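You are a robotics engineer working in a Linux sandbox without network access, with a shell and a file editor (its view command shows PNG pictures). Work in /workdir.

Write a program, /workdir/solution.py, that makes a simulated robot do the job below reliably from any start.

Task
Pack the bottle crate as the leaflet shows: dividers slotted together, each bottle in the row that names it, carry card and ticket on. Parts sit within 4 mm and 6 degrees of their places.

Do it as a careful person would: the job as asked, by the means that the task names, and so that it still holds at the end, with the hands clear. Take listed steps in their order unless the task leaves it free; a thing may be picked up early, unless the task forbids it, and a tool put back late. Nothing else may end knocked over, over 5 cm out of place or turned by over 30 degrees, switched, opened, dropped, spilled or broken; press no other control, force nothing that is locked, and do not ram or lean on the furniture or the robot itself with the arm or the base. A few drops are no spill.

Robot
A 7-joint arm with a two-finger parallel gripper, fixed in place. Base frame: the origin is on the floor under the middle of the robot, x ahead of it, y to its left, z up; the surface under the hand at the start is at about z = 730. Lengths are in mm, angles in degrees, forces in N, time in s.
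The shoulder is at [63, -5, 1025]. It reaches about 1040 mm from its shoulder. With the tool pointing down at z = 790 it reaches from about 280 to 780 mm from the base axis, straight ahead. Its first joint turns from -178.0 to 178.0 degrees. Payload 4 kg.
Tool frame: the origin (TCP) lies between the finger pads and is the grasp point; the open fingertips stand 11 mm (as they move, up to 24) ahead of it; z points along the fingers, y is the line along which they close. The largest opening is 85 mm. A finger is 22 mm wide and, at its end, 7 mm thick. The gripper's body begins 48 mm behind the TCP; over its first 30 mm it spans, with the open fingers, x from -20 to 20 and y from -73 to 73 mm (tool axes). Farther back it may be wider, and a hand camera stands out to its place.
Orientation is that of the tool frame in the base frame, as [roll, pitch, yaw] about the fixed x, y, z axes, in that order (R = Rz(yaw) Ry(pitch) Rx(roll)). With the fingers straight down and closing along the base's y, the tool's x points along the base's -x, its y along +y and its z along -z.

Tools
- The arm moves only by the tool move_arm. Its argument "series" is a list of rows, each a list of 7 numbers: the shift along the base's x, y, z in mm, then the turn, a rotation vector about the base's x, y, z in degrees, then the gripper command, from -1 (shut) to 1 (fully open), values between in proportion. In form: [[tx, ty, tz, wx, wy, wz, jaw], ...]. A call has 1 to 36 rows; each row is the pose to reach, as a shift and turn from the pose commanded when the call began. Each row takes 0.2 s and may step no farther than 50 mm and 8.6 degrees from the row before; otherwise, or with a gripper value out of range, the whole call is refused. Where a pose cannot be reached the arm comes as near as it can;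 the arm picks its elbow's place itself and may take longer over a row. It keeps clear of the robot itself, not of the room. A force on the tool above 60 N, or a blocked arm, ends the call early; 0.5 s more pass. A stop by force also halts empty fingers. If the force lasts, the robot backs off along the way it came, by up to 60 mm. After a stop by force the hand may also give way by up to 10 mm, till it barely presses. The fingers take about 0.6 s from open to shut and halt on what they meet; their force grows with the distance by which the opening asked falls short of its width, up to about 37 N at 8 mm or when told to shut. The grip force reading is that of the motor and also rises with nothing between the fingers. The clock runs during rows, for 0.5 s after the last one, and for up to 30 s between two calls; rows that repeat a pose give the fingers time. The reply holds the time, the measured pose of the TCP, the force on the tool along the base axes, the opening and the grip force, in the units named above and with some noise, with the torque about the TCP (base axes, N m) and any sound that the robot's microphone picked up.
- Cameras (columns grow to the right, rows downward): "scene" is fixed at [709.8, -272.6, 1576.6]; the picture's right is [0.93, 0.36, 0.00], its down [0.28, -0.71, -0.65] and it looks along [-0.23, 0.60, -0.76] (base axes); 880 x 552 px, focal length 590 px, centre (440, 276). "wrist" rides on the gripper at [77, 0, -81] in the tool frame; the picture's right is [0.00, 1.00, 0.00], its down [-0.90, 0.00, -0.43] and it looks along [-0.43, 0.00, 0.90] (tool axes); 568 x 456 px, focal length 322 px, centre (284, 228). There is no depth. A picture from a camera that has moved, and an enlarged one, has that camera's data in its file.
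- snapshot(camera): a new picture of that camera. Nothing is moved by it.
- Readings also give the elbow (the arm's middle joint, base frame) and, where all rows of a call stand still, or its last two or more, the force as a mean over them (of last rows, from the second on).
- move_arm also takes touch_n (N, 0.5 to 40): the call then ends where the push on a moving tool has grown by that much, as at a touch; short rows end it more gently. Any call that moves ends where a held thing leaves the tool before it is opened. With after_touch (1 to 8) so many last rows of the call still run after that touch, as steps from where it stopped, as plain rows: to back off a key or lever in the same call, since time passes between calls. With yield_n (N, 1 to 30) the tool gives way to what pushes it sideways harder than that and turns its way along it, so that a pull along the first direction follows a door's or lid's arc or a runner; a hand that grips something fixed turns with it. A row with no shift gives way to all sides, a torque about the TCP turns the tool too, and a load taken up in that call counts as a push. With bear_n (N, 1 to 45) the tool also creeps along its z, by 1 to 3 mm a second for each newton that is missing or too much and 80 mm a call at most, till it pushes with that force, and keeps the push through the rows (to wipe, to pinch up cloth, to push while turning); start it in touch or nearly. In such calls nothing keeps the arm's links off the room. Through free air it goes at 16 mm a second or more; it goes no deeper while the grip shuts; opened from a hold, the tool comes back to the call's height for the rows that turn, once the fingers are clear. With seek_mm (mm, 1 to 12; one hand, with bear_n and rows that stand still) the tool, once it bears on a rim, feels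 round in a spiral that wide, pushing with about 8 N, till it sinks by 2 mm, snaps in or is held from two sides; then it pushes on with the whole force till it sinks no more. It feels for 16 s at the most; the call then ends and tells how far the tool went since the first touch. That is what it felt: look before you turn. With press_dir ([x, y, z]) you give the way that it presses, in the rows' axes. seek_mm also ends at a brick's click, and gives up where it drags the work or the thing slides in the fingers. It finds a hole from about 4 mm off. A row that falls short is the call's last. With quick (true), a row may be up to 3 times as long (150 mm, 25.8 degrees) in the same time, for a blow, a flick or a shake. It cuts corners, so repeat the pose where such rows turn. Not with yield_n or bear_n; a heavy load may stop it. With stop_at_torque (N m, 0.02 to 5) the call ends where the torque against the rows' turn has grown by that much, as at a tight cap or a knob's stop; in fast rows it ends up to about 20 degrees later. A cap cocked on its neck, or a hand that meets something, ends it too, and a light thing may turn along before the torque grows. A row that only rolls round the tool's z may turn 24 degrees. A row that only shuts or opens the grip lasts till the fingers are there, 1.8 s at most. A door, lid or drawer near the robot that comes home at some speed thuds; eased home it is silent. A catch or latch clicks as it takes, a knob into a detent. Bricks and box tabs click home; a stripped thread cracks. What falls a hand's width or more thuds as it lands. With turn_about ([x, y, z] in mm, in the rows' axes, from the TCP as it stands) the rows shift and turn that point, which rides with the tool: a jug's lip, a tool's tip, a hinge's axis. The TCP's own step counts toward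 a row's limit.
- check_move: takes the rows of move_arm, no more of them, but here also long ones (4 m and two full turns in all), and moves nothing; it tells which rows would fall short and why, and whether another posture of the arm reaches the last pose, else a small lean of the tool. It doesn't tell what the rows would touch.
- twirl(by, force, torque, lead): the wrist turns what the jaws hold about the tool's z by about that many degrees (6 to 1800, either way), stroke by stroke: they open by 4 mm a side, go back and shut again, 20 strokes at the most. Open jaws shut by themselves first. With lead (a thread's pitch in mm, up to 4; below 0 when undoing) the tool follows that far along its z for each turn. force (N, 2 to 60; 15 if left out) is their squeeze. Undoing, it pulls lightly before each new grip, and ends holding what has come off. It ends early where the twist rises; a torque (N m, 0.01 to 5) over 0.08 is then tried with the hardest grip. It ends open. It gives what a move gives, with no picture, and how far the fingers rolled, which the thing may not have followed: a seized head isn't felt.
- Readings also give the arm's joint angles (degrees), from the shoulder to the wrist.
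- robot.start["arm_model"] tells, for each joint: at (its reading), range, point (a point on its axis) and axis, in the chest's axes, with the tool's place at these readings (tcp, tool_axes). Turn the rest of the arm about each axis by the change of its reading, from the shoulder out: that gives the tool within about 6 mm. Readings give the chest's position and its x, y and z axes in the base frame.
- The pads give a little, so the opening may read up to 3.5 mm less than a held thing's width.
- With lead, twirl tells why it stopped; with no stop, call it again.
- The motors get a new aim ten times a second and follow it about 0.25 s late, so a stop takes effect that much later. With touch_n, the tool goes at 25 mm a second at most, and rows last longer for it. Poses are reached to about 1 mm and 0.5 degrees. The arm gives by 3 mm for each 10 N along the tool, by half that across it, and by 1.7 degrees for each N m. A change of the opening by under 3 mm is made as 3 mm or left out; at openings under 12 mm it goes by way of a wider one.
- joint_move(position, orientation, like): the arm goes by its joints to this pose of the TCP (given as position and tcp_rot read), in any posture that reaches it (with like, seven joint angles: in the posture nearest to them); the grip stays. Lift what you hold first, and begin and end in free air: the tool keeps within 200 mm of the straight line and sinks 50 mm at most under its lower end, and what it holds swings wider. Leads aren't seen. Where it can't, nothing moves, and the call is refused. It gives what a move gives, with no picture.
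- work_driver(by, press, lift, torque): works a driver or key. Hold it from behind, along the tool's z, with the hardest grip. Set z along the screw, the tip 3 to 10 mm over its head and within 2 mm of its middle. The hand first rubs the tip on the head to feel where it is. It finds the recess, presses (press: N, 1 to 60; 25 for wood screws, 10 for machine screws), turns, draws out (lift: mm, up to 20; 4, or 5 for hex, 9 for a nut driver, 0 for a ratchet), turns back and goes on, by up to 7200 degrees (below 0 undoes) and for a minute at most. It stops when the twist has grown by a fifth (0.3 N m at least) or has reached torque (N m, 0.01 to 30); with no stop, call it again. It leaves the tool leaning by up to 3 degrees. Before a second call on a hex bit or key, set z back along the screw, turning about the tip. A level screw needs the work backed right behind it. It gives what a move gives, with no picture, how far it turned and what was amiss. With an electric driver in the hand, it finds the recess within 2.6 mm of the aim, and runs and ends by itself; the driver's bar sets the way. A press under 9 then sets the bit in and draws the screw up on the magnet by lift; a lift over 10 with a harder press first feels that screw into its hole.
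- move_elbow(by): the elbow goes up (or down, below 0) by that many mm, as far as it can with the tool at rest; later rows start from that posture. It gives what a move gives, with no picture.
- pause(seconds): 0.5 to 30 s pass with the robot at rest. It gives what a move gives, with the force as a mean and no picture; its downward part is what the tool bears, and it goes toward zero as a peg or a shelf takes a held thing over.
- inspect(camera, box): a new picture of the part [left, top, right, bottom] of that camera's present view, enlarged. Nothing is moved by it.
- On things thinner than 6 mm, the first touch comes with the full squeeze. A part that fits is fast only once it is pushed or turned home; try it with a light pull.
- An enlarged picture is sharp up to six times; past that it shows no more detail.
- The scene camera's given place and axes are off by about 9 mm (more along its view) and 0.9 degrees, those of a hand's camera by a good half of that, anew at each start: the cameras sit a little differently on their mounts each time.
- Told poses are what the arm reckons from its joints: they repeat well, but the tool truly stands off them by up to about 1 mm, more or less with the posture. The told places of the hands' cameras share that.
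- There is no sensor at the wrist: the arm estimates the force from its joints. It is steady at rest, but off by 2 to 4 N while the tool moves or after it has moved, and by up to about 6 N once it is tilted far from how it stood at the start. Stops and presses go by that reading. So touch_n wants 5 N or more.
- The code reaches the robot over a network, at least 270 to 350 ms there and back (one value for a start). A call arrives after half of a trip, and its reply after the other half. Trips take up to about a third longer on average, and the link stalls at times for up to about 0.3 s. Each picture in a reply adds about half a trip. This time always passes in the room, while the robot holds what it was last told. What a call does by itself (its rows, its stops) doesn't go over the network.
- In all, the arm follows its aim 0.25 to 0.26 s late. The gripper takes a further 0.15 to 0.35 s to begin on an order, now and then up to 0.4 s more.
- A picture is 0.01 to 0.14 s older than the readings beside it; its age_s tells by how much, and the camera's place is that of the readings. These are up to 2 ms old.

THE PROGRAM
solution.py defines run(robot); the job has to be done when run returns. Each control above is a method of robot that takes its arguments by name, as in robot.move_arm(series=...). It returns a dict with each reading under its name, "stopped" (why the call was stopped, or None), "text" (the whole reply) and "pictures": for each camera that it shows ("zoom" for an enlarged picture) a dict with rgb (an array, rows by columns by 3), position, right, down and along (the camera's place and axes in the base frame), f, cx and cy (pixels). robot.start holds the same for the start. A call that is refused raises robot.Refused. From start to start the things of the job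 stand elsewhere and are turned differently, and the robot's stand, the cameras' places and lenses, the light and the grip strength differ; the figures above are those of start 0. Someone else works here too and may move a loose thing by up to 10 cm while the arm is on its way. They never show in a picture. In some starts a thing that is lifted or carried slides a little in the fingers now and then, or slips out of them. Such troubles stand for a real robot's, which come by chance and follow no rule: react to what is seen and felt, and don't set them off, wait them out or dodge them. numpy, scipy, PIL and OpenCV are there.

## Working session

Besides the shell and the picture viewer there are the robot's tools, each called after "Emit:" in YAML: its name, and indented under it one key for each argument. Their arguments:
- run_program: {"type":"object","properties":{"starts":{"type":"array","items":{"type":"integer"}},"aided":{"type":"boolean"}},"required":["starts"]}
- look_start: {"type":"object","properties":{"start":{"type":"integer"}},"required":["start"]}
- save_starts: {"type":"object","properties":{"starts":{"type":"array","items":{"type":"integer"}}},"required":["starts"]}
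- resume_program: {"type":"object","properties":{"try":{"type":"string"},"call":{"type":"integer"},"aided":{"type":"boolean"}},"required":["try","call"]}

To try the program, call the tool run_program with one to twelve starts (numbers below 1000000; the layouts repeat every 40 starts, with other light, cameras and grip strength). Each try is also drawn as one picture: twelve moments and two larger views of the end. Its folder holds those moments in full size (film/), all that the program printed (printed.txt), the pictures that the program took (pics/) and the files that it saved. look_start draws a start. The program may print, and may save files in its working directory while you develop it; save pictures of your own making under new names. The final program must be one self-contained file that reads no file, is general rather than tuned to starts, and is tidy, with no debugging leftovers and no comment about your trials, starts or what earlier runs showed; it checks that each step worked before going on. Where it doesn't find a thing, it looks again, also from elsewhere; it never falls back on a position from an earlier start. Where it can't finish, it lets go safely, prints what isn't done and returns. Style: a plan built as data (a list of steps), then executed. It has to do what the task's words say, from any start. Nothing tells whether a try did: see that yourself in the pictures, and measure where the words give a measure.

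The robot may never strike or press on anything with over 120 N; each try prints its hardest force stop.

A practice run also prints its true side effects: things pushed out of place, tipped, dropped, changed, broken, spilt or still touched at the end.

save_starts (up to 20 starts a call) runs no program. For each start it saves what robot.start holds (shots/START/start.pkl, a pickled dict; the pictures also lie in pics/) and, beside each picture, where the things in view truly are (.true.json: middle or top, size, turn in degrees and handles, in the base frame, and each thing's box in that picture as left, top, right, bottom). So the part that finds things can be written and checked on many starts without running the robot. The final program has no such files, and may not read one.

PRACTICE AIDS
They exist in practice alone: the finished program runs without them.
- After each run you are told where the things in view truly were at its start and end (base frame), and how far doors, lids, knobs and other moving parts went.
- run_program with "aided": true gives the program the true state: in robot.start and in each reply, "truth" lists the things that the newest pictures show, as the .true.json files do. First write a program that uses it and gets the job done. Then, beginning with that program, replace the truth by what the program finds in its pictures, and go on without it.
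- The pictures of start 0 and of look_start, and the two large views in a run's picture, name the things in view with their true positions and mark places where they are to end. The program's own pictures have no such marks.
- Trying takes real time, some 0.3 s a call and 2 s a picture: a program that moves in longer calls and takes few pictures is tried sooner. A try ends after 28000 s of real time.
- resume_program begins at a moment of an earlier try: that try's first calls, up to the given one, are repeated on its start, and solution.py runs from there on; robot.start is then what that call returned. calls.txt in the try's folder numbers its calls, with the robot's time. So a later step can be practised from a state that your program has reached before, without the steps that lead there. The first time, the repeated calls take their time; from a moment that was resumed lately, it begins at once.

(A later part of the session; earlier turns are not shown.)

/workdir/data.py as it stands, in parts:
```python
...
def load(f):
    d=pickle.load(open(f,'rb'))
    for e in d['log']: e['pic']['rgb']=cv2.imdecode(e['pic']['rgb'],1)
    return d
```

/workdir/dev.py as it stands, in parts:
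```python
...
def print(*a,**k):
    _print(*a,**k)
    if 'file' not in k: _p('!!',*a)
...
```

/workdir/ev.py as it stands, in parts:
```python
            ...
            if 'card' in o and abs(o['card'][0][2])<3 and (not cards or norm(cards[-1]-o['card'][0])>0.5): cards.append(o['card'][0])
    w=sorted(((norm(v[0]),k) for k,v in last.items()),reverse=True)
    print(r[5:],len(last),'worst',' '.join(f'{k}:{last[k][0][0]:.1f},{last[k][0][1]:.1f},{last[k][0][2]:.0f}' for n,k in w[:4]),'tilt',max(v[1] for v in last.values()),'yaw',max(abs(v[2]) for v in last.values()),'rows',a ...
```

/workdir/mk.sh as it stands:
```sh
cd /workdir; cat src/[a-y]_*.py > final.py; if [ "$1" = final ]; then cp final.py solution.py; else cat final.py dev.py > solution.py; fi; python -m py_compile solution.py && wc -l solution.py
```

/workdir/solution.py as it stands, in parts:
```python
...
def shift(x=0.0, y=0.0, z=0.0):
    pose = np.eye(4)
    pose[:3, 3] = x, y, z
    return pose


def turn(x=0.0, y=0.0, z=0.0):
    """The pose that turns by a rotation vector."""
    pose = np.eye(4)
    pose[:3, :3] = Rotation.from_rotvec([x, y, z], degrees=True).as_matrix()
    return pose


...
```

Emit:
run_program:
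  starts: [160,161,162,164,166,168,170,172,174,176,177,179]
  aided: true

```text
start 160: the program ran to its end; ended at 1262 s after 556 calls; force stops 0; side effects: none; picture: runs/038_start160/film.png
truly, at the start (base frame, mm): bottle crate middle [455.0, 392.0, 780.0], turned -57.0 degrees; short divider middle [108.0, 518.0, 767.0], turned -45.0 degrees; short divider middle [132.0, 542.0, 767.0], turned -45.0 degrees; short divider middle [156.0, 566.0, 767.0], turned -45.0 degrees; long divider middle [212.0, 559.0, 767.0], turned -45.0 degrees; long divider middle [236.0, 583.0, 767.0], turned -45.0 degrees; carry card middle [311.0, 658.0, 765.0], turned -45.0 degrees; round ticket middle [231.0, 443.0, 756.0], turned -45.0 degrees; small olive oil bottle middle [707.0, 191.0, 792.0], turned -146.0 degrees; small olive oil bottle middle [654.0, 18.0, 792.0], turned 29.0 degrees; small olive oil bottle middle [704.0, 308.0, 792.0], turned -72.0 degrees; small vinegar bottle middle [651.0, 134.0, 792.0], turned 103.0 degrees; small vinegar bottle middle [534.0, 138.0, 792.0], turned -45.0 degrees; small vinegar bottle middle [824.0, 187.0, 792.0], turned 2.0 degrees; small date syrup bottle middle [711.0, 74.0, 792.0], turned 140.0 degrees; small date syrup bottle middle [767.0, 131.0, 792.0], turned -109.0 degrees
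truly, at the end (base frame, mm): bottle crate middle [454.0, 392.0, 780.0], turned -57.0 degrees; short divider middle [458.0, 394.0, 769.0], turned -148.0 degrees; short divider middle [431.0, 436.0, 769.0], turned -147.0 degrees; short divider middle [486.0, 352.0, 769.0], turned -147.0 degrees; long divider middle [479.0, 408.0, 769.0], turned -58.0 degrees; long divider middle [437.0, 381.0, 769.0], turned -58.0 degrees; carry card middle [458.0, 394.0, 861.0], turned -57.0 degrees; round ticket middle [386.0, 349.0, 756.0], turned -57.0 degrees; small olive oil bottle middle [418.0, 456.0, 794.0], turned -53.0 degrees; small olive oil bottle middle [461.0, 484.0, 794.0], turned 135.0 degrees; small olive oil bottle middle [377.0, 430.0, 794.0], turned 21.0 degrees; small vinegar bottle middle [445.0, 415.0, 794.0], turned -149.0 degrees; small vinegar bottle middle [403.0, 389.0, 794.0], turned 110.0 degrees; small date syrup bottle middle [514.0, 400.0, 794.0], turned -113.0 degrees; small date syrup bottle middle [472.0, 372.0, 794.0], turned -2.0 degrees; small date syrup bottle middle [430.0, 346.0, 794.0], turned 58.0 degrees
short divider: stopped in row 4: the held thing left the tool; the commanded pose is now the measured one
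short divider: it is not where it was seen
short divider: it is not where it was seen
short divider: it is not where it was seen
short divider: it is not where it was seen
The crate is packed.

start 161: the program ran to its end; ended at 1 s after 1 calls; force stops 0; side effects: none; picture: runs/038_start161/film.png
truly, at the start (base frame, mm): bottle crate middle [248.0, 454.0, 780.0], turned -45.0 degrees; short divider middle [-93.0, 571.0, 767.0], turned -45.0 degrees; short divider middle [-69.0, 595.0, 767.0], turned -45.0 degrees; short divider middle [-45.0, 619.0, 767.0], turned -45.0 degrees; long divider middle [11.0, 612.0, 767.0], turned -45.0 degrees; long divider middle [35.0, 636.0, 767.0], turned -45.0 degrees; carry card middle [109.0, 711.0, 765.0], turned -45.0 degrees; round ticket middle [30.0, 497.0, 756.0], turned -45.0 degrees; small olive oil bottle middle [495.0, 262.0, 792.0], turned -146.0 degrees; small olive oil bottle middle [442.0, 89.0, 792.0], turned 29.0 degrees; small olive oil bottle middle [491.0, 378.0, 792.0], turned -72.0 degrees; small vinegar bottle middle [438.0, 205.0, 792.0], turned 103.0 degrees; small vinegar bottle middle [322.0, 209.0, 792.0], turned -45.0 degrees; small vinegar bottle middle [612.0, 258.0, 792.0], turned 2.0 degrees; small date syrup bottle middle [498.0, 145.0, 792.0], turned 140.0 degrees; small date syrup bottle middle [555.0, 202.0, 792.0], turned -109.0 degrees
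truly, at the end (base frame, mm): bottle crate middle [248.0, 454.0, 780.0], turned -45.0 degrees; short divider middle [-93.0, 571.0, 767.0], turned -45.0 degrees; short divider middle [-69.0, 595.0, 767.0], turned -45.0 degrees; short divider middle [-45.0, 619.0, 767.0], turned -45.0 degrees; long divider middle [11.0, 612.0, 767.0], turned -45.0 degrees; long divider middle [35.0, 636.0, 767.0], turned -45.0 degrees; carry card middle [109.0, 711.0, 765.0], turned -45.0 degrees; round ticket middle [30.0, 497.0, 756.0], turned -45.0 degrees; small olive oil bottle middle [495.0, 262.0, 792.0], turned -146.0 degrees; small olive oil bottle middle [442.0, 89.0, 792.0], turned 29.0 degrees; small olive oil bottle middle [491.0, 378.0, 792.0], turned -72.0 degrees; small vinegar bottle middle [438.0, 205.0, 792.0], turned 103.0 degrees; small vinegar bottle middle [322.0, 209.0, 792.0], turned -45.0 degrees; small vinegar bottle middle [612.0, 258.0, 792.0], turned 2.0 degrees; small date syrup bottle middle [498.0, 145.0, 792.0], turned 140.0 degrees; small date syrup bottle middle [555.0, 202.0, 792.0], turned -109.0 degrees
Giving up: stopped in row 2: the arm was blocked (forearm on the robot's body); the commanded pose is now the measured one. Not done: long divider, long divider, short divider, short divider, short divider, olive oil, olive oil, olive oil, vinegar, vinegar, vinegar, date syrup, date syrup, date syrup, rose water, rose water, rose water, carry card, ticket.

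start 162: the program ran to its end; ended at 879 s after 397 calls; force stops 0; side effects: none; picture: runs/038_start162/film.png
truly, at the start (base frame, mm): bottle crate middle [325.0, 361.0, 780.0], turned -50.0 degrees; short divider middle [-20.0, 485.0, 767.0], turned -47.0 degrees; short divider middle [5.0, 508.0, 767.0], turned -47.0 degrees; short divider middle [30.0, 531.0, 767.0], turned -47.0 degrees; long divider middle [86.0, 522.0, 767.0], turned -47.0 degrees; long divider middle [111.0, 545.0, 767.0], turned -47.0 degrees; carry card middle [188.0, 617.0, 765.0], turned -47.0 degrees; round ticket middle [101.0, 406.0, 756.0], turned -47.0 degrees; small olive oil bottle middle [601.0, 156.0, 792.0], turned -146.0 degrees; small olive oil bottle middle [548.0, -17.0, 792.0], turned 29.0 degrees; small olive oil bottle middle [597.0, 272.0, 792.0], turned -72.0 degrees; small vinegar bottle middle [544.0, 99.0, 792.0], turned 103.0 degrees; small vinegar bottle middle [428.0, 103.0, 792.0], turned -45.0 degrees; small vinegar bottle middle [718.0, 152.0, 792.0], turned 2.0 degrees; small date syrup bottle middle [605.0, 39.0, 792.0], turned 140.0 degrees; small date syrup bottle middle [661.0, 96.0, 792.0], turned -109.0 degrees
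truly, at the end (base frame, mm): bottle crate middle [325.0, 360.0, 780.0], turned -50.0 degrees; short divider middle [328.0, 363.0, 769.0], turned -140.0 degrees; short divider middle [295.0, 401.0, 769.0], turned -140.0 degrees; short divider middle [360.0, 326.0, 769.0], turned -140.0 degrees; long divider middle [346.0, 380.0, 769.0], turned -50.0 degrees; long divider middle [308.0, 347.0, 769.0], turned -50.0 degrees; carry card middle [327.0, 363.0, 861.0], turned -50.0 degrees; round ticket middle [263.0, 308.0, 756.0], turned -50.0 degrees; small olive oil bottle middle [278.0, 421.0, 794.0], turned -46.0 degrees; small olive oil bottle middle [316.0, 453.0, 794.0], turned 160.0 degrees; small olive oil bottle middle [239.0, 389.0, 794.0], turned 28.0 degrees; small vinegar bottle middle [311.0, 382.0, 794.0], turned -141.0 degrees; small vinegar bottle middle [350.0, 414.0, 794.0], turned 55.0 degrees; small vinegar bottle middle [274.0, 351.0, 794.0], turned 118.0 degrees; small date syrup bottle middle [381.0, 377.0, 794.0], turned -105.0 degrees; small date syrup bottle middle [344.0, 344.0, 794.0], turned 6.0 degrees
ticket: the arm fell short of a pose
ticket: the arm fell short of a pose
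The crate is packed.

start 164: the program ran to its end; ended at 815 s after 376 calls; force stops 0; side effects: none; picture: runs/038_start164/film.png
truly, at the start (base frame, mm): bottle crate middle [449.0, 7.0, 780.0], turned -87.0 degrees; short divider middle [275.0, 400.0, 767.0], turned -90.0 degrees; short divider middle [309.0, 401.0, 767.0], turned -90.0 degrees; short divider middle [343.0, 401.0, 767.0], turned -90.0 degrees; long divider middle [378.0, 356.0, 767.0], turned -90.0 degrees; long divider middle [412.0, 356.0, 767.0], turned -90.0 degrees; carry card middle [518.0, 357.0, 765.0], turned -90.0 degrees; round ticket middle [310.0, 261.0, 756.0], turned -90.0 degrees; small olive oil bottle middle [485.0, -265.0, 792.0], turned 169.0 degrees; small olive oil bottle middle [325.0, -350.0, 792.0], turned -16.0 degrees; small olive oil bottle middle [565.0, -180.0, 792.0], turned -117.0 degrees; small vinegar bottle middle [405.0, -265.0, 792.0], turned 58.0 degrees; small vinegar bottle middle [325.0, -180.0, 792.0], turned -90.0 degrees; small vinegar bottle middle [565.0, -350.0, 792.0], turned -43.0 degrees; small date syrup bottle middle [405.0, -350.0, 792.0], turned 95.0 degrees; small date syrup bottle middle [485.0, -350.0, 792.0], turned -154.0 degrees
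truly, at the end (base frame, mm): bottle crate middle [452.0, 7.0, 780.0], turned -88.0 degrees; short divider middle [457.0, 7.0, 769.0], turned -178.0 degrees; short divider middle [455.0, 57.0, 769.0], turned -177.0 degrees; short divider middle [459.0, -42.0, 769.0], turned -178.0 degrees; carry card middle [457.0, 7.0, 861.0], turned -88.0 degrees; round ticket middle [370.0, 4.0, 756.0], turned -87.0 degrees; small olive oil bottle middle [455.0, 81.0, 794.0], turned -99.0 degrees; small olive oil bottle middle [505.0, 83.0, 794.0], turned 77.0 degrees; small olive oil bottle middle [405.0, 78.0, 794.0], turned -25.0 degrees; small vinegar bottle middle [457.0, 31.0, 794.0], turned 150.0 degrees; small vinegar bottle middle [507.0, 33.0, 794.0], turned 2.0 degrees; small vinegar bottle middle [407.0, 29.0, 794.0], turned 49.0 degrees; small date syrup bottle middle [507.0, -16.0, 794.0], turned 127.0 degrees; small date syrup bottle middle [458.0, -19.0, 794.0], turned -121.0 degrees; small date syrup bottle middle [408.0, -20.0, 794.0], turned -63.0 degrees; small rose water bottle middle [459.0, -68.0, 794.0], turned 38.0 degrees
The crate is packed.

start 166: the program ran to its end; ended at 775 s after 357 calls; force stops 0; side effects: none; picture: runs/038_start166/film.png
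truly, at the start (base frame, mm): bottle crate middle [456.0, 325.0, 780.0], turned -40.0 degrees; short divider middle [82.0, 466.0, 767.0], turned -46.0 degrees; short divider middle [106.0, 490.0, 767.0], turned -46.0 degrees; short divider middle [131.0, 513.0, 767.0], turned -46.0 degrees; long divider middle [187.0, 504.0, 767.0], turned -46.0 degrees; long divider middle [211.0, 528.0, 767.0], turned -46.0 degrees; carry card middle [288.0, 601.0, 765.0], turned -46.0 degrees; round ticket middle [203.0, 389.0, 756.0], turned -46.0 degrees; small olive oil bottle middle [672.0, 156.0, 792.0], turned -146.0 degrees; small olive oil bottle middle [619.0, -17.0, 792.0], turned 29.0 degrees; small olive oil bottle middle [668.0, 273.0, 792.0], turned -72.0 degrees; small vinegar bottle middle [615.0, 99.0, 792.0], turned 103.0 degrees; small vinegar bottle middle [498.0, 103.0, 792.0], turned -45.0 degrees; small vinegar bottle middle [788.0, 152.0, 792.0], turned 2.0 degrees; small date syrup bottle middle [675.0, 39.0, 792.0], turned 140.0 degrees; small date syrup bottle middle [732.0, 96.0, 792.0], turned -109.0 degrees
truly, at the end (base frame, mm): bottle crate middle [454.0, 323.0, 780.0], turned -40.0 degrees; short divider middle [456.0, 326.0, 769.0], turned -130.0 degrees; short divider middle [418.0, 359.0, 769.0], turned -130.0 degrees; short divider middle [494.0, 294.0, 769.0], turned -130.0 degrees; long divider middle [473.0, 346.0, 769.0], turned -40.0 degrees; long divider middle [440.0, 308.0, 769.0], turned -40.0 degrees; carry card middle [457.0, 327.0, 861.0], turned -40.0 degrees; round ticket middle [401.0, 262.0, 756.0], turned -40.0 degrees; small olive oil bottle middle [399.0, 374.0, 794.0], turned 173.0 degrees; small olive oil bottle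 middle [430.0, 412.0, 794.0], turned 79.0 degrees; small olive oil bottle middle [368.0, 336.0, 794.0], turned -113.0 degrees; small vinegar bottle middle [437.0, 343.0, 794.0], turned 63.0 degrees; small vinegar bottle middle [468.0, 381.0, 794.0], turned -85.0 degrees; small vinegar bottle middle [405.0, 304.0, 794.0], turned -38.0 degrees; small date syrup bottle middle [507.0, 349.0, 794.0], turned 100.0 degrees; small date syrup bottle middle [475.0, 310.0, 794.0], turned -150.0 degrees
The crate is packed.

start 168: the program ran to its end; ended at 756 s after 354 calls; force stops 0; side effects: none; picture: runs/038_start168/film.png
truly, at the start (base frame, mm): bottle crate middle [319.0, 431.0, 780.0], turned -67.0 degrees; short divider middle [-33.0, 567.0, 767.0], turned -45.0 degrees; short divider middle [-9.0, 591.0, 767.0], turned -45.0 degrees; short divider middle [15.0, 615.0, 767.0], turned -45.0 degrees; long divider middle [71.0, 608.0, 767.0], turned -45.0 degrees; long divider middle [94.0, 632.0, 767.0], turned -45.0 degrees; carry card middle [169.0, 707.0, 765.0], turned -45.0 degrees; round ticket middle [91.0, 493.0, 756.0], turned -45.0 degrees; small olive oil bottle middle [566.0, 262.0, 792.0], turned -146.0 degrees; small olive oil bottle middle [513.0, 88.0, 792.0], turned 29.0 degrees; small olive oil bottle middle [562.0, 378.0, 792.0], turned -72.0 degrees; small vinegar bottle middle [509.0, 205.0, 792.0], turned 103.0 degrees; small vinegar bottle middle [392.0, 209.0, 792.0], turned -45.0 degrees; small vinegar bottle middle [682.0, 258.0, 792.0], turned 2.0 degrees; small date syrup bottle middle [569.0, 145.0, 792.0], turned 140.0 degrees; small date syrup bottle middle [626.0, 202.0, 792.0], turned -109.0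 degrees
truly, at the end (base frame, mm): bottle crate middle [319.0, 431.0, 780.0], turned -67.0 degrees; short divider middle [323.0, 432.0, 769.0], turned -157.0 degrees; short divider middle [304.0, 478.0, 769.0], turned -157.0 degrees; short divider middle [344.0, 385.0, 769.0], turned -157.0 degrees; long divider middle [301.0, 422.0, 769.0], turned -67.0 degrees; carry card middle [324.0, 432.0, 861.0], turned -67.0 degrees; round ticket middle [244.0, 400.0, 756.0], turned -67.0 degrees; small olive oil bottle middle [294.0, 499.0, 794.0], turned -63.0 degrees; small olive oil bottle middle [341.0, 519.0, 794.0], turned 127.0 degrees; small olive oil bottle middle [249.0, 483.0, 794.0], turned -5.0 degrees; small vinegar bottle middle [313.0, 453.0, 794.0], turned -174.0 degrees; small vinegar bottle middle [267.0, 435.0, 794.0], turned 81.0 degrees; small date syrup bottle middle [380.0, 428.0, 794.0], turned -137.0 degrees; small date syrup bottle middle [334.0, 408.0, 794.0], turned -30.0 degrees; small date syrup bottle middle [288.0, 388.0, 794.0], turned 48.0 degrees; small rose water bottle middle [352.0, 362.0, 794.0], turned 134.0 degrees
The crate is packed.

start 170: the program ran to its end; ended at 810 s after 359 calls; force stops 0; side effects: none; picture: runs/038_start170/film.png
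truly, at the start (base frame, mm): bottle crate middle [330.0, 507.0, 780.0], turned -48.0 degrees; short divider middle [-70.0, 662.0, 767.0], turned -45.0 degrees; short divider middle [-45.0, 686.0, 767.0], turned -45.0 degrees; short divider middle [-21.0, 710.0, 767.0], turned -45.0 degrees; long divider middle [35.0, 702.0, 767.0], turned -45.0 degrees; long divider middle [59.0, 726.0, 767.0], turned -45.0 degrees; carry card middle [134.0, 801.0, 765.0], turned -45.0 degrees; round ticket middle [53.0, 587.0, 756.0], turned -45.0 degrees; small olive oil bottle middle [566.0, 333.0, 792.0], turned -146.0 degrees; small olive oil bottle middle [513.0, 159.0, 792.0], turned 29.0 degrees; small olive oil bottle middle [562.0, 449.0, 792.0], turned -72.0 degrees; small vinegar bottle middle [509.0, 276.0, 792.0], turned 103.0 degrees; small vinegar bottle middle [392.0, 279.0, 792.0], turned -45.0 degrees; small vinegar bottle middle [682.0, 329.0, 792.0], turned 2.0 degrees; small date syrup bottle middle [569.0, 216.0, 792.0], turned 140.0 degrees; small date syrup bottle middle [626.0, 272.0, 792.0], turned -109.0 degrees
truly, at the end (base frame, mm): bottle crate middle [330.0, 507.0, 780.0], turned -48.0 degrees; short divider middle [334.0, 511.0, 769.0], turned -138.0 degrees; short divider middle [300.0, 548.0, 769.0], turned -138.0 degrees; short divider middle [368.0, 473.0, 769.0], turned -137.0 degrees; long divider middle [352.0, 527.0, 769.0], turned -48.0 degrees; long divider middle [315.0, 494.0, 769.0], turned -48.0 degrees; carry card middle [334.0, 510.0, 861.0], turned -48.0 degrees; round ticket middle [269.0, 453.0, 756.0], turned -48.0 degrees; small olive oil bottle middle [283.0, 565.0, 794.0], turned -59.0 degrees; small olive oil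 bottle middle [321.0, 599.0, 794.0], turned 131.0 degrees; small olive oil bottle middle [247.0, 532.0, 794.0], turned 15.0 degrees; small vinegar bottle middle [318.0, 529.0, 794.0], turned -170.0 degrees; small vinegar bottle middle [354.0, 562.0, 794.0], turned 47.0 degrees; small vinegar bottle middle [281.0, 496.0, 794.0], turned 104.0 degrees; small date syrup bottle middle [388.0, 525.0, 794.0], turned -122.0 degrees; small date syrup bottle middle [351.0, 492.0, 794.0], turned -7.0 degrees
The crate is packed.

start 172: the program ran to its end; ended at 820 s after 376 calls; force stops 0; side effects: none; picture: runs/038_start172/film.png
truly, at the start (base frame, mm): bottle crate middle [410.0, 385.0, 780.0], turned -45.0 degrees; short divider middle [42.0, 489.0, 767.0], turned -43.0 degrees; short divider middle [65.0, 514.0, 767.0], turned -43.0 degrees; short divider middle [89.0, 539.0, 767.0], turned -43.0 degrees; long divider middle [145.0, 532.0, 767.0], turned -43.0 degrees; long divider middle [168.0, 557.0, 767.0], turned -43.0 degrees; carry card middle [241.0, 634.0, 765.0], turned -43.0 degrees; round ticket middle [167.0, 418.0, 756.0], turned -43.0 degrees; small olive oil bottle middle [636.0, 191.0, 792.0], turned -146.0 degrees; small olive oil bottle middle [583.0, 18.0, 792.0], turned 29.0 degrees; small olive oil bottle middle [633.0, 308.0, 792.0], turned -72.0 degrees; small vinegar bottle middle [580.0, 134.0, 792.0], turned 103.0 degrees; small vinegar bottle middle [463.0, 138.0, 792.0], turned -45.0 degrees; small vinegar bottle middle [753.0, 187.0, 792.0], turned 2.0 degrees; small date syrup bottle middle [640.0, 74.0, 792.0], turned 140.0 degrees; small date syrup bottle middle [697.0, 131.0, 792.0], turned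 -109.0 degrees
truly, at the end (base frame, mm): bottle crate middle [409.0, 385.0, 780.0], turned -45.0 degrees; short divider middle [412.0, 388.0, 769.0], turned -135.0 degrees; short divider middle [376.0, 424.0, 769.0], turned -135.0 degrees; short divider middle [448.0, 353.0, 769.0], turned -135.0 degrees; long divider middle [394.0, 370.0, 769.0], turned -45.0 degrees; carry card middle [412.0, 388.0, 861.0], turned -45.0 degrees; round ticket middle [352.0, 327.0, 756.0], turned -45.0 degrees; small olive oil bottle middle [359.0, 440.0, 794.0], turned -41.0 degrees; small olive oil bottle middle [394.0, 476.0, 794.0], turned 149.0 degrees; small olive oil bottle middle [325.0, 405.0, 794.0], turned 33.0 degrees; small vinegar bottle middle [395.0, 406.0, 794.0], turned -137.0 degrees; small vinegar bottle middle [430.0, 440.0, 794.0], turned 60.0 degrees; small vinegar bottle middle [359.0, 369.0, 794.0], turned 107.0 degrees; small date syrup bottle middle [465.0, 405.0, 794.0], turned 95.0 degrees; small date syrup bottle middle [430.0, 370.0, 794.0], turned -154.0 degrees; small date syrup bottle middle [395.0, 336.0, 794.0], turned -95.0 degrees
The crate is packed.

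start 174: the program ran to its end; ended at 713 s after 280 calls; force stops 0; side effects: none; picture: runs/038_start174/film.png
truly, at the start (base frame, mm): bottle crate middle [441.0, 57.0, 780.0], turned -80.0 degrees; short divider middle [286.0, 401.0, 767.0], turned -92.0 degrees; short divider middle [320.0, 400.0, 767.0], turned -92.0 degrees; short divider middle [354.0, 399.0, 767.0], turned -92.0 degrees; long divider middle [386.0, 352.0, 767.0], turned -92.0 degrees; long divider middle [420.0, 351.0, 767.0], turned -92.0 degrees; carry card middle [526.0, 347.0, 765.0], turned -92.0 degrees; round ticket middle [314.0, 260.0, 756.0], turned -92.0 degrees; small olive oil bottle middle [485.0, -265.0, 792.0], turned 169.0 degrees; small olive oil bottle middle [325.0, -350.0, 792.0], turned -16.0 degrees; small olive oil bottle middle [565.0, -180.0, 792.0], turned -117.0 degrees; small vinegar bottle middle [405.0, -265.0, 792.0], turned 58.0 degrees; small vinegar bottle middle [325.0, -180.0, 792.0], turned -90.0 degrees; small vinegar bottle middle [565.0, -350.0, 792.0], turned -43.0 degrees; small date syrup bottle middle [405.0, -350.0, 792.0], turned 95.0 degrees; small date syrup bottle middle [485.0, -350.0, 792.0], turned -154.0 degrees
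truly, at the end (base frame, mm): bottle crate middle [432.0, 56.0, 780.0], turned -77.0 degrees; short divider middle [436.0, 57.0, 769.0], turned -168.0 degrees; short divider middle [282.0, 404.0, 751.0], turned -92.0 degrees; short divider middle [425.0, 106.0, 769.0], turned -167.0 degrees; long divider middle [460.0, 62.0, 769.0], turned -77.0 degrees; long divider middle [412.0, 51.0, 769.0], turned -77.0 degrees; carry card middle [525.0, 347.0, 765.0], turned -92.0 degrees; round ticket middle [314.0, 260.0, 756.0], turned -92.0 degrees; small olive oil bottle middle [485.0, -265.0, 792.0], turned 169.0 degrees; small olive oil bottle middle [565.0, -180.0, 792.0], turned -117.0 degrees; small vinegar bottle middle [405.0, -265.0, 792.0], turned 58.0 degrees; small vinegar bottle middle [325.0, -180.0, 792.0], turned -90.0 degrees; small vinegar bottle middle [565.0, -350.0, 792.0], turned -43.0 degrees; small date syrup bottle middle [405.0, -350.0, 792.0], turned 95.0 degrees; small date syrup bottle middle [485.0, -350.0, 792.0], turned -154.0 degrees; small date syrup bottle middle [565.0, -265.0, 792.0], turned -80.0 degrees
short divider: stopped in row 4: the held thing left the tool; the commanded pose is now the measured one
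short divider: it was not found
short divider: it was not found
short divider: it was not found
short divider: it was not found
short divider: it was not found
short divider: it was not found
Giving up: it was not found. Not done: short divider, olive oil, olive oil, olive oil, vinegar, vinegar, vinegar, date syrup, date syrup, date syrup, rose water, rose water, rose water, carry card, ticket.

start 176: the program ran to its end; ended at 797 s after 355 calls; force stops 0; side effects: none; picture: runs/038_start176/film.png
truly, at the start (base frame, mm): bottle crate middle [346.0, 384.0, 780.0], turned -41.0 degrees; short divider middle [-65.0, 525.0, 767.0], turned -46.0 degrees; short divider middle [-40.0, 548.0, 767.0], turned -46.0 degrees; short divider middle [-16.0, 572.0, 767.0], turned -46.0 degrees; long divider middle [40.0, 563.0, 767.0], turned -46.0 degrees; long divider middle [64.0, 587.0, 767.0], turned -46.0 degrees; carry card middle [140.0, 660.0, 765.0], turned -46.0 degrees; round ticket middle [57.0, 448.0, 756.0], turned -46.0 degrees; small olive oil bottle middle [566.0, 191.0, 792.0], turned -146.0 degrees; small olive oil bottle middle [513.0, 18.0, 792.0], turned 29.0 degrees; small olive oil bottle middle [562.0, 308.0, 792.0], turned -72.0 degrees; small vinegar bottle middle [509.0, 135.0, 792.0], turned 103.0 degrees; small vinegar bottle middle [392.0, 138.0, 792.0], turned -45.0 degrees; small vinegar bottle middle [682.0, 188.0, 792.0], turned 2.0 degrees; small date syrup bottle middle [569.0, 74.0, 792.0], turned 140.0 degrees; small date syrup bottle middle [626.0, 131.0, 792.0], turned -109.0 degrees
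truly, at the end (base frame, mm): bottle crate middle [346.0, 384.0, 780.0], turned -41.0 degrees; short divider middle [349.0, 387.0, 769.0], turned -131.0 degrees; short divider middle [311.0, 420.0, 769.0], turned -131.0 degrees; short divider middle [388.0, 356.0, 769.0], turned -131.0 degrees; long divider middle [366.0, 407.0, 769.0], turned -41.0 degrees; long divider middle [333.0, 369.0, 769.0], turned -41.0 degrees; carry card middle [350.0, 388.0, 861.0], turned -41.0 degrees; round ticket middle [294.0, 322.0, 756.0], turned -41.0 degrees; small olive oil bottle middle [293.0, 437.0, 794.0], turned -37.0 degrees; small olive oil bottle middle [326.0, 475.0, 794.0], turned 153.0 degrees; small olive oil bottle middle [261.0, 398.0, 794.0], turned 22.0 degrees; small vinegar bottle middle [332.0, 404.0, 794.0], turned -148.0 degrees; small vinegar bottle middle [363.0, 441.0, 794.0], turned 64.0 degrees; small vinegar bottle middle [299.0, 366.0, 794.0], turned 111.0 degrees; small date syrup bottle middle [403.0, 410.0, 794.0], turned -96.0 degrees; small date syrup bottle middle [369.0, 372.0, 794.0], turned 16.0 degrees
The crate is packed.

start 177: the program ran to its end; ended at 828 s after 380 calls; force stops 0; side effects: none; picture: runs/038_start177/film.png
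truly, at the start (base frame, mm): bottle crate middle [456.0, 120.0, 780.0], turned -82.0 degrees; short divider middle [277.0, 470.0, 767.0], turned -89.0 degrees; short divider middle [311.0, 471.0, 767.0], turned -89.0 degrees; short divider middle [345.0, 472.0, 767.0], turned -89.0 degrees; long divider middle [380.0, 428.0, 767.0], turned -89.0 degrees; long divider middle [414.0, 429.0, 767.0], turned -89.0 degrees; carry card middle [520.0, 431.0, 765.0], turned -89.0 degrees; round ticket middle [314.0, 331.0, 756.0], turned -89.0 degrees; small olive oil bottle middle [485.0, -165.0, 792.0], turned 169.0 degrees; small olive oil bottle middle [325.0, -250.0, 792.0], turned -16.0 degrees; small olive oil bottle middle [565.0, -80.0, 792.0], turned -117.0 degrees; small vinegar bottle middle [405.0, -165.0, 792.0], turned 58.0 degrees; small vinegar bottle middle [325.0, -80.0, 792.0], turned -90.0 degrees; small vinegar bottle middle [565.0, -250.0, 792.0], turned -43.0 degrees; small date syrup bottle middle [405.0, -250.0, 792.0], turned 95.0 degrees; small date syrup bottle middle [485.0, -250.0, 792.0], turned -154.0 degrees
truly, at the end (base frame, mm): bottle crate middle [456.0, 121.0, 780.0], turned -82.0 degrees; short divider middle [460.0, 122.0, 769.0], turned -171.0 degrees; short divider middle [452.0, 172.0, 769.0], turned -172.0 degrees; short divider middle [467.0, 72.0, 769.0], turned -172.0 degrees; long divider middle [435.0, 118.0, 769.0], turned -82.0 degrees; carry card middle [460.0, 123.0, 861.0], turned -82.0 degrees; round ticket middle [375.0, 110.0, 756.0], turned 98.0 degrees; small olive oil bottle middle [450.0, 196.0, 794.0], turned -92.0 degrees; small olive oil bottle middle [499.0, 204.0, 794.0], turned 86.0 degrees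; small olive oil bottle middle [400.0, 190.0, 794.0], turned -19.0 degrees; small vinegar bottle middle [457.0, 147.0, 794.0], turned 156.0 degrees; small vinegar bottle middle [508.0, 153.0, 794.0], turned 8.0 degrees; small vinegar bottle middle [408.0, 139.0, 794.0], turned 55.0 degrees; small date syrup bottle middle [513.0, 106.0, 794.0], turned -166.0 degrees; small date syrup bottle middle [464.0, 96.0, 794.0], turned -56.0 degrees; small date syrup bottle middle [414.0, 91.0, 794.0], turned 18.0 degrees
The crate is packed.

start 179: the program ran to its end; ended at 811 s after 376 calls; force stops 0; side effects: none; picture: runs/038_start179/film.png
truly, at the start (base frame, mm): bottle crate middle [354.0, 436.0, 780.0], turned -41.0 degrees; short divider middle [-37.0, 574.0, 767.0], turned -41.0 degrees; short divider middle [-15.0, 600.0, 767.0], turned -41.0 degrees; short divider middle [8.0, 625.0, 767.0], turned -41.0 degrees; long divider middle [64.0, 622.0, 767.0], turned -41.0 degrees; long divider middle [86.0, 647.0, 767.0], turned -41.0 degrees; carry card middle [156.0, 727.0, 765.0], turned -41.0 degrees; round ticket middle [91.0, 508.0, 756.0], turned -41.0 degrees; small olive oil bottle middle [566.0, 262.0, 792.0], turned -146.0 degrees; small olive oil bottle middle [513.0, 89.0, 792.0], turned 29.0 degrees; small olive oil bottle middle [562.0, 379.0, 792.0], turned -72.0 degrees; small vinegar bottle middle [509.0, 205.0, 792.0], turned 103.0 degrees; small vinegar bottle middle [392.0, 209.0, 792.0], turned -45.0 degrees; small vinegar bottle middle [682.0, 258.0, 792.0], turned 2.0 degrees; small date syrup bottle middle [569.0, 145.0, 792.0], turned 140.0 degrees; small date syrup bottle middle [626.0, 202.0, 792.0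], turned -109.0 degrees
truly, at the end (base frame, mm): bottle crate middle [354.0, 435.0, 780.0], turned -41.0 degrees; short divider middle [356.0, 439.0, 769.0], turned -131.0 degrees; short divider middle [318.0, 471.0, 769.0], turned -131.0 degrees; short divider middle [394.0, 406.0, 769.0], turned -133.0 degrees; long divider middle [373.0, 457.0, 769.0], turned -41.0 degrees; long divider middle [340.0, 420.0, 769.0], turned -41.0 degrees; carry card middle [356.0, 439.0, 861.0], turned -41.0 degrees; round ticket middle [301.0, 374.0, 756.0], turned -41.0 degrees; small olive oil bottle middle [300.0, 488.0, 794.0], turned -37.0 degrees; small olive oil bottle middle [332.0, 526.0, 794.0], turned 153.0 degrees; small olive oil bottle middle [266.0, 449.0, 794.0], turned 23.0 degrees; small vinegar bottle middle [337.0, 455.0, 794.0], turned -148.0 degrees; small vinegar bottle middle [369.0, 491.0, 794.0], turned 49.0 degrees; small vinegar bottle middle [304.0, 417.0, 794.0], turned 111.0 degrees; small date syrup bottle middle [407.0, 461.0, 794.0], turned -110.0 degrees; small date syrup bottle middle [375.0, 423.0, 794.0], turned 0.0 degrees
The crate is packed.
```

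```bash
cd /workdir && python ev.py 038
```

```text
038_start160 15 worst b00:1.7,1.6,0 b02:1.2,1.7,0 b10:1.9,-0.0,0 b01:1.7,0.3,0 tilt 0 yaw 1.0 rows True card [[0.5, 0.0]]
Traceback (most recent call last):
  File "/workdir/ev.py", line 27, in <module>
    print(r[5:],len(last),'worst',' '.join(f'{k}:{last[k][0][0]:.1f},{last[k][0][1]:.1f},{last[k][0][2]:.0f}' for n,k in w[:4]),'tilt',max(v[1] for v in last.values()),'yaw',max(abs(v[2]) for v in last.values()),'rows',all(v[3] for v in last.values()),'card',[c[:2].round(1).tolist() for c in cards])
                                                                                                                                       ~~~^^^^^^^^^^^^^^^^^^^^^^^^^^^^^
ValueError: max() iterable argument is empty
```

```bash
cd /workdir && sed -i 's/^    w=sorted/    if not last: continue\n    w=sorted/' ev.py && python ev.py 038 | cut -c1-150; cat runs/038_start161/log.txt | cut -c1-250; cat > t44.py <<'EOF'
import pickle,glob,numpy as np
for r in sorted(glob.glob('runs/03[58]*/data.pkl')+glob.glob('runs/02[05]*/data.pkl')):
    s=pickle.load(open(r,'rb'))['start']
    print(r[5:-9],s['position'],s['tcp_rot'],np.round(s['joint angles']).astype(int).tolist(),np.round(s['chest position']).tolist())
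EOF
python t44.py | awk 'NR%2==0 || /161/'
```

```text
038_start160 15 worst b00:1.7,1.6,0 b02:1.2,1.7,0 b10:1.9,-0.0,0 b01:1.7,0.3,0 tilt 0 yaw 1.0 rows True card [[0.5, 0.0]]
038_start162 15 worst b02:-2.5,-1.6,0 b00:-2.0,-1.5,0 b01:-1.9,-1.2,0 b20:-2.0,-0.6,0 tilt 0 yaw 0.0 rows True card [[-1.0, -0.9]]
038_start164 15 worst b02:2.4,1.1,0 b12:1.4,1.4,0 b11:1.2,1.4,0 b10:0.9,1.5,0 tilt 0 yaw 1.0 rows True card [[0.2, 1.6], [-0.8, 2.6], [0.2, 0.6]]
038_start166 15 worst b10:-1.6,-1.0,0 b00:-0.6,-1.6,0 ticket:-1.4,0.7,0 b20:-1.1,-0.4,0 tilt 0 yaw 0.0 rows True card [[-0.3, 0.6]]
038_start168 15 worst b01:2.6,-0.8,0 b11:2.4,-1.3,0 b00:2.6,0.2,0 S+1:2.1,0.6,0 tilt 0 yaw 0.0 rows True card [[1.0, 0.6]]
038_start170 15 worst b12:0.4,1.8,0 b11:0.6,1.4,0 S+1:0.7,1.1,0 S+0:-0.3,1.2,0 tilt 1 yaw 1.0 rows True card [[0.4, 0.6]]
038_start172 15 worst b02:1.5,0.3,0 b12:1.0,-1.1,0 b10:1.0,-0.7,0 b01:0.8,-0.9,0 tilt 0 yaw 0.0 rows True card [[0.0, -0.2]]
038_start174 4 worst L+1:0.5,-0.8,0 L-1:0.4,-0.0,0 S-1:-0.3,0.0,0 S+0:-0.1,-0.3,0 tilt 1 yaw 1.0 rows True card []
038_start176 15 worst b20:1.0,2.6,0 S+1:0.1,2.0,0 b11:1.3,1.5,0 b12:1.3,1.2,0 tilt 0 yaw 0.0 rows True card [[0.4, 1.2]]
038_start177 15 worst b20:-2.2,-0.0,0 S-1:-1.1,-1.3,0 b10:0.5,1.5,0 card:-1.4,-0.2,0 tilt 0 yaw 1.0 rows True card [[-1.4, -0.2]]
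038_start179 15 worst b10:-0.4,-2.3,0 b20:-2.1,-0.0,0 b02:-0.6,-1.6,0 b21:-1.3,0.3,0 tilt 3 yaw 2.0 rows True card [[-1.1, -0.1]]
[1 1s]    stop: stopped in row 2: the arm was blocked (forearm on the robot's body); the commanded pose is [-0.2  0.4 -1.7] 85.1
[1 1s] !! Giving up: stopped in row 2: the arm was blocked (forearm on the robot's body); the commanded pose is now the measured one. Not done: long divider, long divider, short divider, short divider, short divider, olive oil, olive oil, olive oil, 
[1 1s] end cpu 0 lowest elbow 1441.9
020_start42 [371.5, 271.0, 1089.6] [-180.0, 0.0, 180.0] [34, 14, -10, 82, 2, 84, 137] [0.0, 0.0, 1025.0]
020_start44 [478.8, -257.4, 1022.2] [180.0, 0.0, 179.9] [-11, 28, 34, 78, -16, 79, -135] [-0.0, -0.0, 1025.0]
020_start47 [368.6, -275.1, 1016.9] [180.0, 0.0, 179.9] [-35, 16, 9, 93, -3, 71, -136] [-0.0, 0.0, 1025.0]
020_start49 [536.0, -86.9, 1019.2] [-179.9, 0.0, 180.0] [17, 29, 45, 80, -20, 79, -152] [0.0, 0.0, 1025.0]
020_start53 [369.7, 282.6, 1049.2] [179.9, 0.0, 179.9] [36, 16, -8, 87, 2, 77, 136] [-0.0, 0.0, 1025.0]
020_start57 [308.0, 341.3, 1065.3] [-180.0, 0.0, -180.0] [53, 16, -2, 85, 0, 80, 126] [0.0, -0.0, 1025.0]
025_start45 [289.5, 356.3, 1040.0] [-179.9, -0.1, -179.9] [56, 17, -1, 88, 0, 76, 123] [-0.0, 0.0, 1025.0]
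025_start52 [260.1, 379.2, 993.7] [-180.0, 0.0, -180.0] [62, 19, 0, 93, 0, 68, 118] [0.0, 0.0, 1025.0]
025_start56 [298.6, 382.0, 1029.1] [-179.9, 0.0, -179.8] [57, 20, -1, 84, 0, 75, 122] [0.0, 0.0, 1025.0]
025_start59 [213.1, 407.7, 1077.3] [179.9, 0.1, -180.0] [69, 17, -1, 80, 0, 83, 110] [0.0, -0.0, 1025.0]
035_start123 [347.9, 301.0, 992.7] [-180.0, 0.0, 180.0] [45, 18, -2, 96, 1, 67, 133] [0.0, 0.0, 1025.0]
035_start127 [372.5, 317.2, 1056.7] [180.0, 0.0, 180.0] [41, 19, -6, 81, 2, 80, 133] [-0.0, 0.0, 1025.0]
035_start131 [182.3, 422.3, 1055.4] [-180.0, 0.0, -179.9] [74, 18, 0, 83, 0, 79, 106] [0.0, -0.0, 1025.0]
035_start135 [264.7, -376.4, 1095.6] [-180.0, 0.0, 180.0] [-46, 16, 22, 79, -6, 86, -113] [0.0, -0.0, 1025.0]
035_start138 [476.1, 262.1, 1033.4] [180.0, 0.0, -179.9] [19, 28, -22, 75, 10, 80, 140] [0.0, 0.0, 1025.0]
035_start82 [457.1, -45.6, 1097.7] [-179.9, 0.1, 180.0] [48, 32, 94, 85, -32, 96, -138] [0.0, 0.0, 1025.0]
038_start161 [86.8, 366.5, 1082.5] [179.9, 0.0, -180.0] [85, 8, -1, 91, 0, 81, 94] [-0.0, -0.0, 1025.0]
038_start164 [455.6, -64.4, 1066.1] [180.0, 0.1, 179.9] [118, -44, 79, 90, 44, 97, 144] [-0.0, 0.0, 1025.0]
038_start168 [268.8, 372.8, 1054.0] [-180.0, 0.0, -180.0] [60, 17, -2, 85, 0, 78, 119] [-0.0, 0.0, 1025.0]
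038_start172 [185.6, 400.3, 1008.7] [180.0, 0.0, 180.0] [72, 17, 0, 93, 0, 70, 108] [-0.0, -0.0, 1025.0]
038_start176 [417.1, 336.2, 1006.6] [180.0, 0.1, -179.9] [42, 26, -2, 79, 1, 74, 136] [-0.0, 0.0, 1025.0]
038_start179 [94.0, 450.3, 1001.1] [-180.0, 0.0, -180.0] [83, 22, -4, 88, 1, 70, 93] [0.0, 0.0, 1025.0]
```

```bash
cd /workdir && python - <<'EOF'
import cv2,glob
f=sorted(glob.glob('runs/038_start161/film/*')); print(f[:3],len(f))
a=cv2.imread(f[0]); b=cv2.imread(f[-1]); print(a.shape)
im=cv2.hconcat([cv2.resize(x,(600,int(600*x.shape[0]/x.shape[1]))) for x in (a,cv2.resize(b,a.shape[1::-1]))]); cv2.imwrite('tmp/a.png',im)
EOF
```

```text
['runs/038_start161/film/00_0s.png', 'runs/038_start161/film/01_0s.png', 'runs/038_start161/film/02_0s.png'] 12
(400, 640, 3)
```

View /workdir/tmp/a.png

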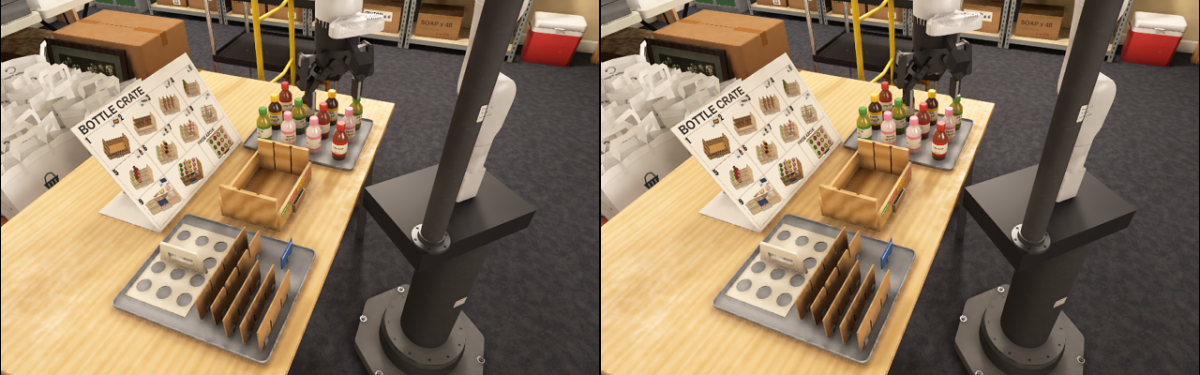

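```bash
cd /workdir && ls runs/038_start161 runs/038_start161/pics; cat runs/038_start161/pics/*scene*.json | head -c 600; echo; cat runs/038_start161/calls.txt; python - <<'EOF'
import pickle
d=pickle.load(open('runs/038_start161/data.pkl','rb')); s=d['start']; print({k:v for k,v in s.items() if k not in('truth','text')}); print(s['text'][:900])
EOF
ls shots | head -30
```

```text
runs/038_start161:
calls.txt
data.pkl
film
film.png
log.txt
pics
printed.txt
solution.py

runs/038_start161/pics:
000_scene.json
000_scene.png
000_wrist.json
000_wrist.png
{"position": [-498.4, 696.1, 1452.3], "right": [-0.4075, -0.9132, 0.0], "down": [-0.5949, 0.2655, -0.7587], "along": [0.6928, -0.3092, -0.6515], "f": 585.1, "cx": 440.0, "cy": 276.0, "age_s": 0.039}
1 1.0 s move_arm
{'stopped': None, 't': 0.0, 'position': [86.8, 366.5, 1082.5], 'tcp_rot': [179.9, 0.0, -180.0], 'wrist_force': [0.0, 0.0, 0.0], 'torque': [0.0, 0.0, 0.0], 'width': 85.1, 'grasp_force': 0.0, 'joint angles': [85.1, 7.8, -0.6, 91.4, 0.1, 80.8, 94.3], 'elbow': [70.1, 56.2, 1442.1], 'chest position': [-0.1, -0.0, 1024.7], 'chest axes': [[1.0, 0.0004, 0.0], [-0.0004, 1.0, 0.0], [0.0, 0.0, 1.0]], 'arm_model': {'at': [85.14, 7.76, -0.58, 91.36, 0.12, 80.81, 94.26], 'range': [[-175.0, 175.0], [-126.0, 126.0], [-175.0, 175.0], [2.0, 145.0], [-175.0, 175.0], [-117.0, 117.0], [-175.0, 175.0]], 'point': [[60.0, 0.0, -128.4], [65.4, -0.5, 0.0], [74.1, 27.3, 208.5], [70.2, 56.1, 416.9], [79.2, 261.8, 383.9], [86.8, 366.1, 367.1], [86.7, 366.3, 199.6]], 'axis': [[0.0, 0.0, 1.0], [-0.9964, 0.0848, 0.0], [-0.0114, -0.1345, -0.9908], [-0.9972, 0.0748, 0.0014], [-0.0736, -0.9846, 0.1585], [-0.9972, 0.0745, -0.0007], [-0.0007, -0.0011, 1.0]], 'slides': [False, False, False, False, False, False, False], 'tcp': [86.8, 366.5, 57.6], 'tool_axes':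 [[-1.0, 0.0003, -0.0007], [0.0003, 1.0, 0.0011], [0.0007, 0.0011, -1.0]]}}
t: 0.0
position: [86.8, 366.5, 1082.5]
tcp_rot: [179.9, 0.0, -180.0]
wrist_force: [0.0, 0.0, 0.0]
torque: [0.0, 0.0, 0.0]
width: 85.1
grasp_force: 0.0
joint angles: [85.1, 7.8, -0.6, 91.4, 0.1, 80.8, 94.3]
elbow: [70.1, 56.2, 1442.1]
chest position: [-0.1, -0.0, 1024.7]
chest axes: [[1.0, 0.0004, 0.0], [-0.0004, 1.0, 0.0], [0.0, 0.0, 1.0]]
0
1
10
11
12
13
14
15
16
17
18
19
2
3
4
5
6
7
8
9
```

View /workdir/start0/pics/000_scene.png

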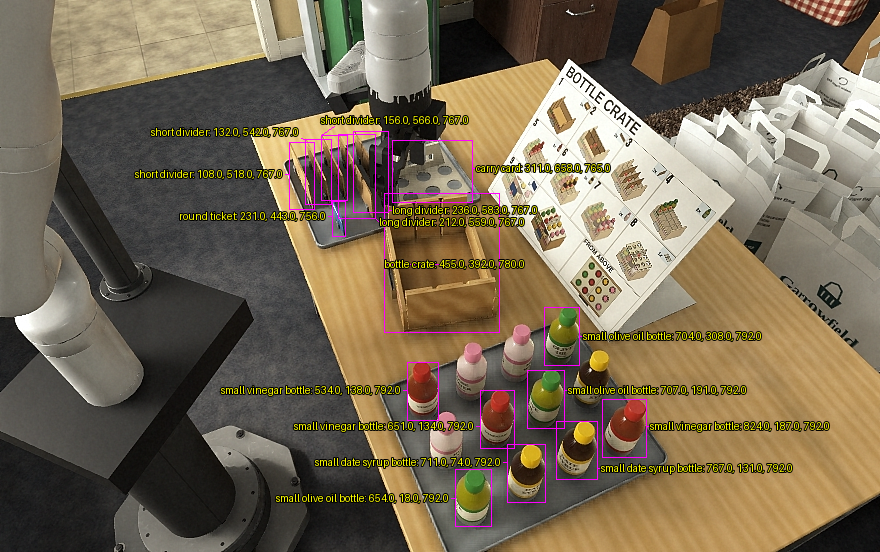

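```bash
cd /workdir && python - <<'EOF'
import cv2
a=cv2.imread('runs/038_start161/film.png'); print(a.shape)
h=a.shape[0]; b=a[int(h*0.55):]; cv2.imwrite('tmp/a.png',cv2.resize(b,None,fx=1200/b.shape[1],fy=1200/b.shape[1],interpolation=cv2.INTER_AREA))
EOF
grep -l "robot's body" runs/*/log.txt; grep -h "robot's body" runs/*/log.txt | grep -o "joint angles: [^]]*\] elbow: [^]]*\]" | sort | uniq | head -20
```

```text
(1000, 1280, 3)
runs/019_start2/log.txt
runs/026_start56/log.txt
runs/035_start82/log.txt
runs/038_start161/log.txt
runs/038_start162/log.txt
joint angles: [63.0, 29.8, -58.4, 141.0, -39.7, -66.3, 35.5] elbow: [160.0, 178.0, 1392.9]
joint angles: [63.5, 29.6, -57.6, 141.3, -38.9, -66.3, 34.8] elbow: [158.0, 178.1, 1393.0]
joint angles: [70.5, 21.5, -47.6, 140.1, 123.1, 58.6, -146.7] elbow: [117.0, 138.9, 1418.1]
joint angles: [84.4, 18.4, -24.9, 141.8, -28.2, -52.5, 18.2] elbow: [79.0, 129.0, 1425.0]
joint angles: [96.8, 19.9, 29.2, 142.1, 55.7, 6.9, -176.3] elbow: [49.0, 145.8, 1419.2]
joint angles: [96.8, 20.1, 29.3, 142.0, 55.8, 6.8, -176.2] elbow: [49.0, 146.9, 1418.9]
joint angles: [96.8, 20.3, 29.0, 141.8, 55.4, 6.9, -176.2] elbow: [48.8, 148.0, 1417.9]
joint angles: [97.8, 20.5, 29.9, 141.8, 55.0, 6.8, -176.2] elbow: [46.1, 150.0, 1417.9]
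joint angles: [97.9, 20.5, 30.8, 142.2, 55.6, 6.0, -176.2] elbow: [46.2, 150.0, 1417.9]
joint angles: [98.0, 12.9, 16.8, 131.9, 39.6, 36.5, -167.8] elbow: [51.9, 94.9, 1435.0]
joint angles: [98.6, 16.3, 17.5, 133.8, 42.8, 32.1, -172.0] elbow: [48.0, 118.9, 1428.1]
joint angles: [99.4, 18.9, 18.8, 134.8, 45.3, 28.8, -175.3] elbow: [43.1, 138.1, 1421.8]
joint angles: [99.6, 19.5, 19.7, 135.2, 45.8, 27.7, -176.0] elbow: [42.0, 142.2, 1421.1]
joint angles: [99.6, 19.7, 19.8, 135.2, 45.9, 27.6, -176.0] elbow: [42.0, 143.1, 1420.0]
```

View /workdir/tmp/a.png

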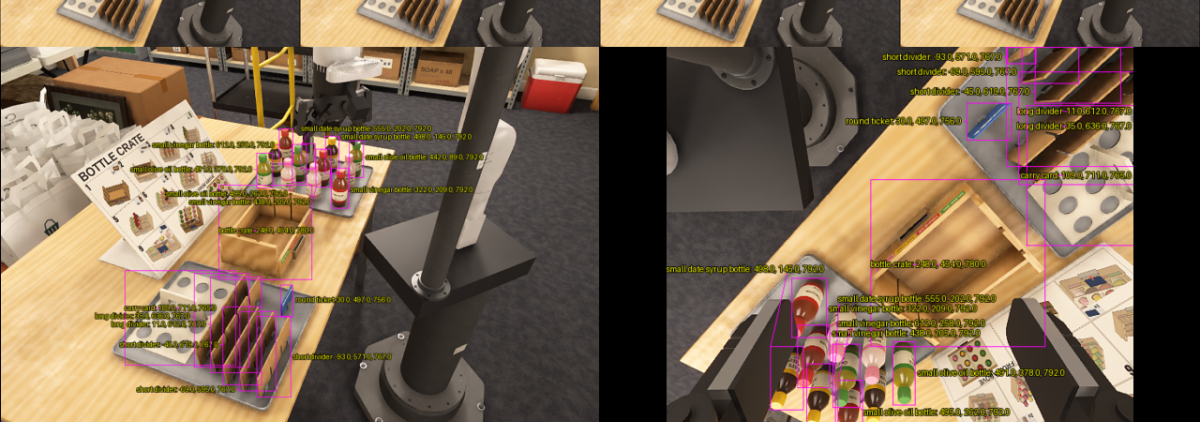

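```bash
cd /workdir && sh mk.sh final >/dev/null && cat >> solution.py <<'EOF'

def run(robot):
    for k,(p,h,e,r) in enumerate([((170,-150,1400),118,12,0),((170,-150,1400),118,12,180),((300,-50,1420),140,10,0),((300,-50,1420),140,10,180),((60,-200,1400),95,12,0),((60,-200,1400),95,12,180)]):
        pose=shift(*p)@turn(z=h)@turn(y=90-e)@turn(z=r)
        try:
            out=robot.joint_move(position=list(p),orientation=Rotation.from_matrix(pose[:3,:3]).as_euler('xyz',degrees=True).tolist())
            pic=robot.snapshot(camera='wrist'); print(k,out['stopped'],out['joint angles'])
        except robot.Refused as x: print(k,'refused',str(x)[:80])
EOF
```

```text
(no output)
```

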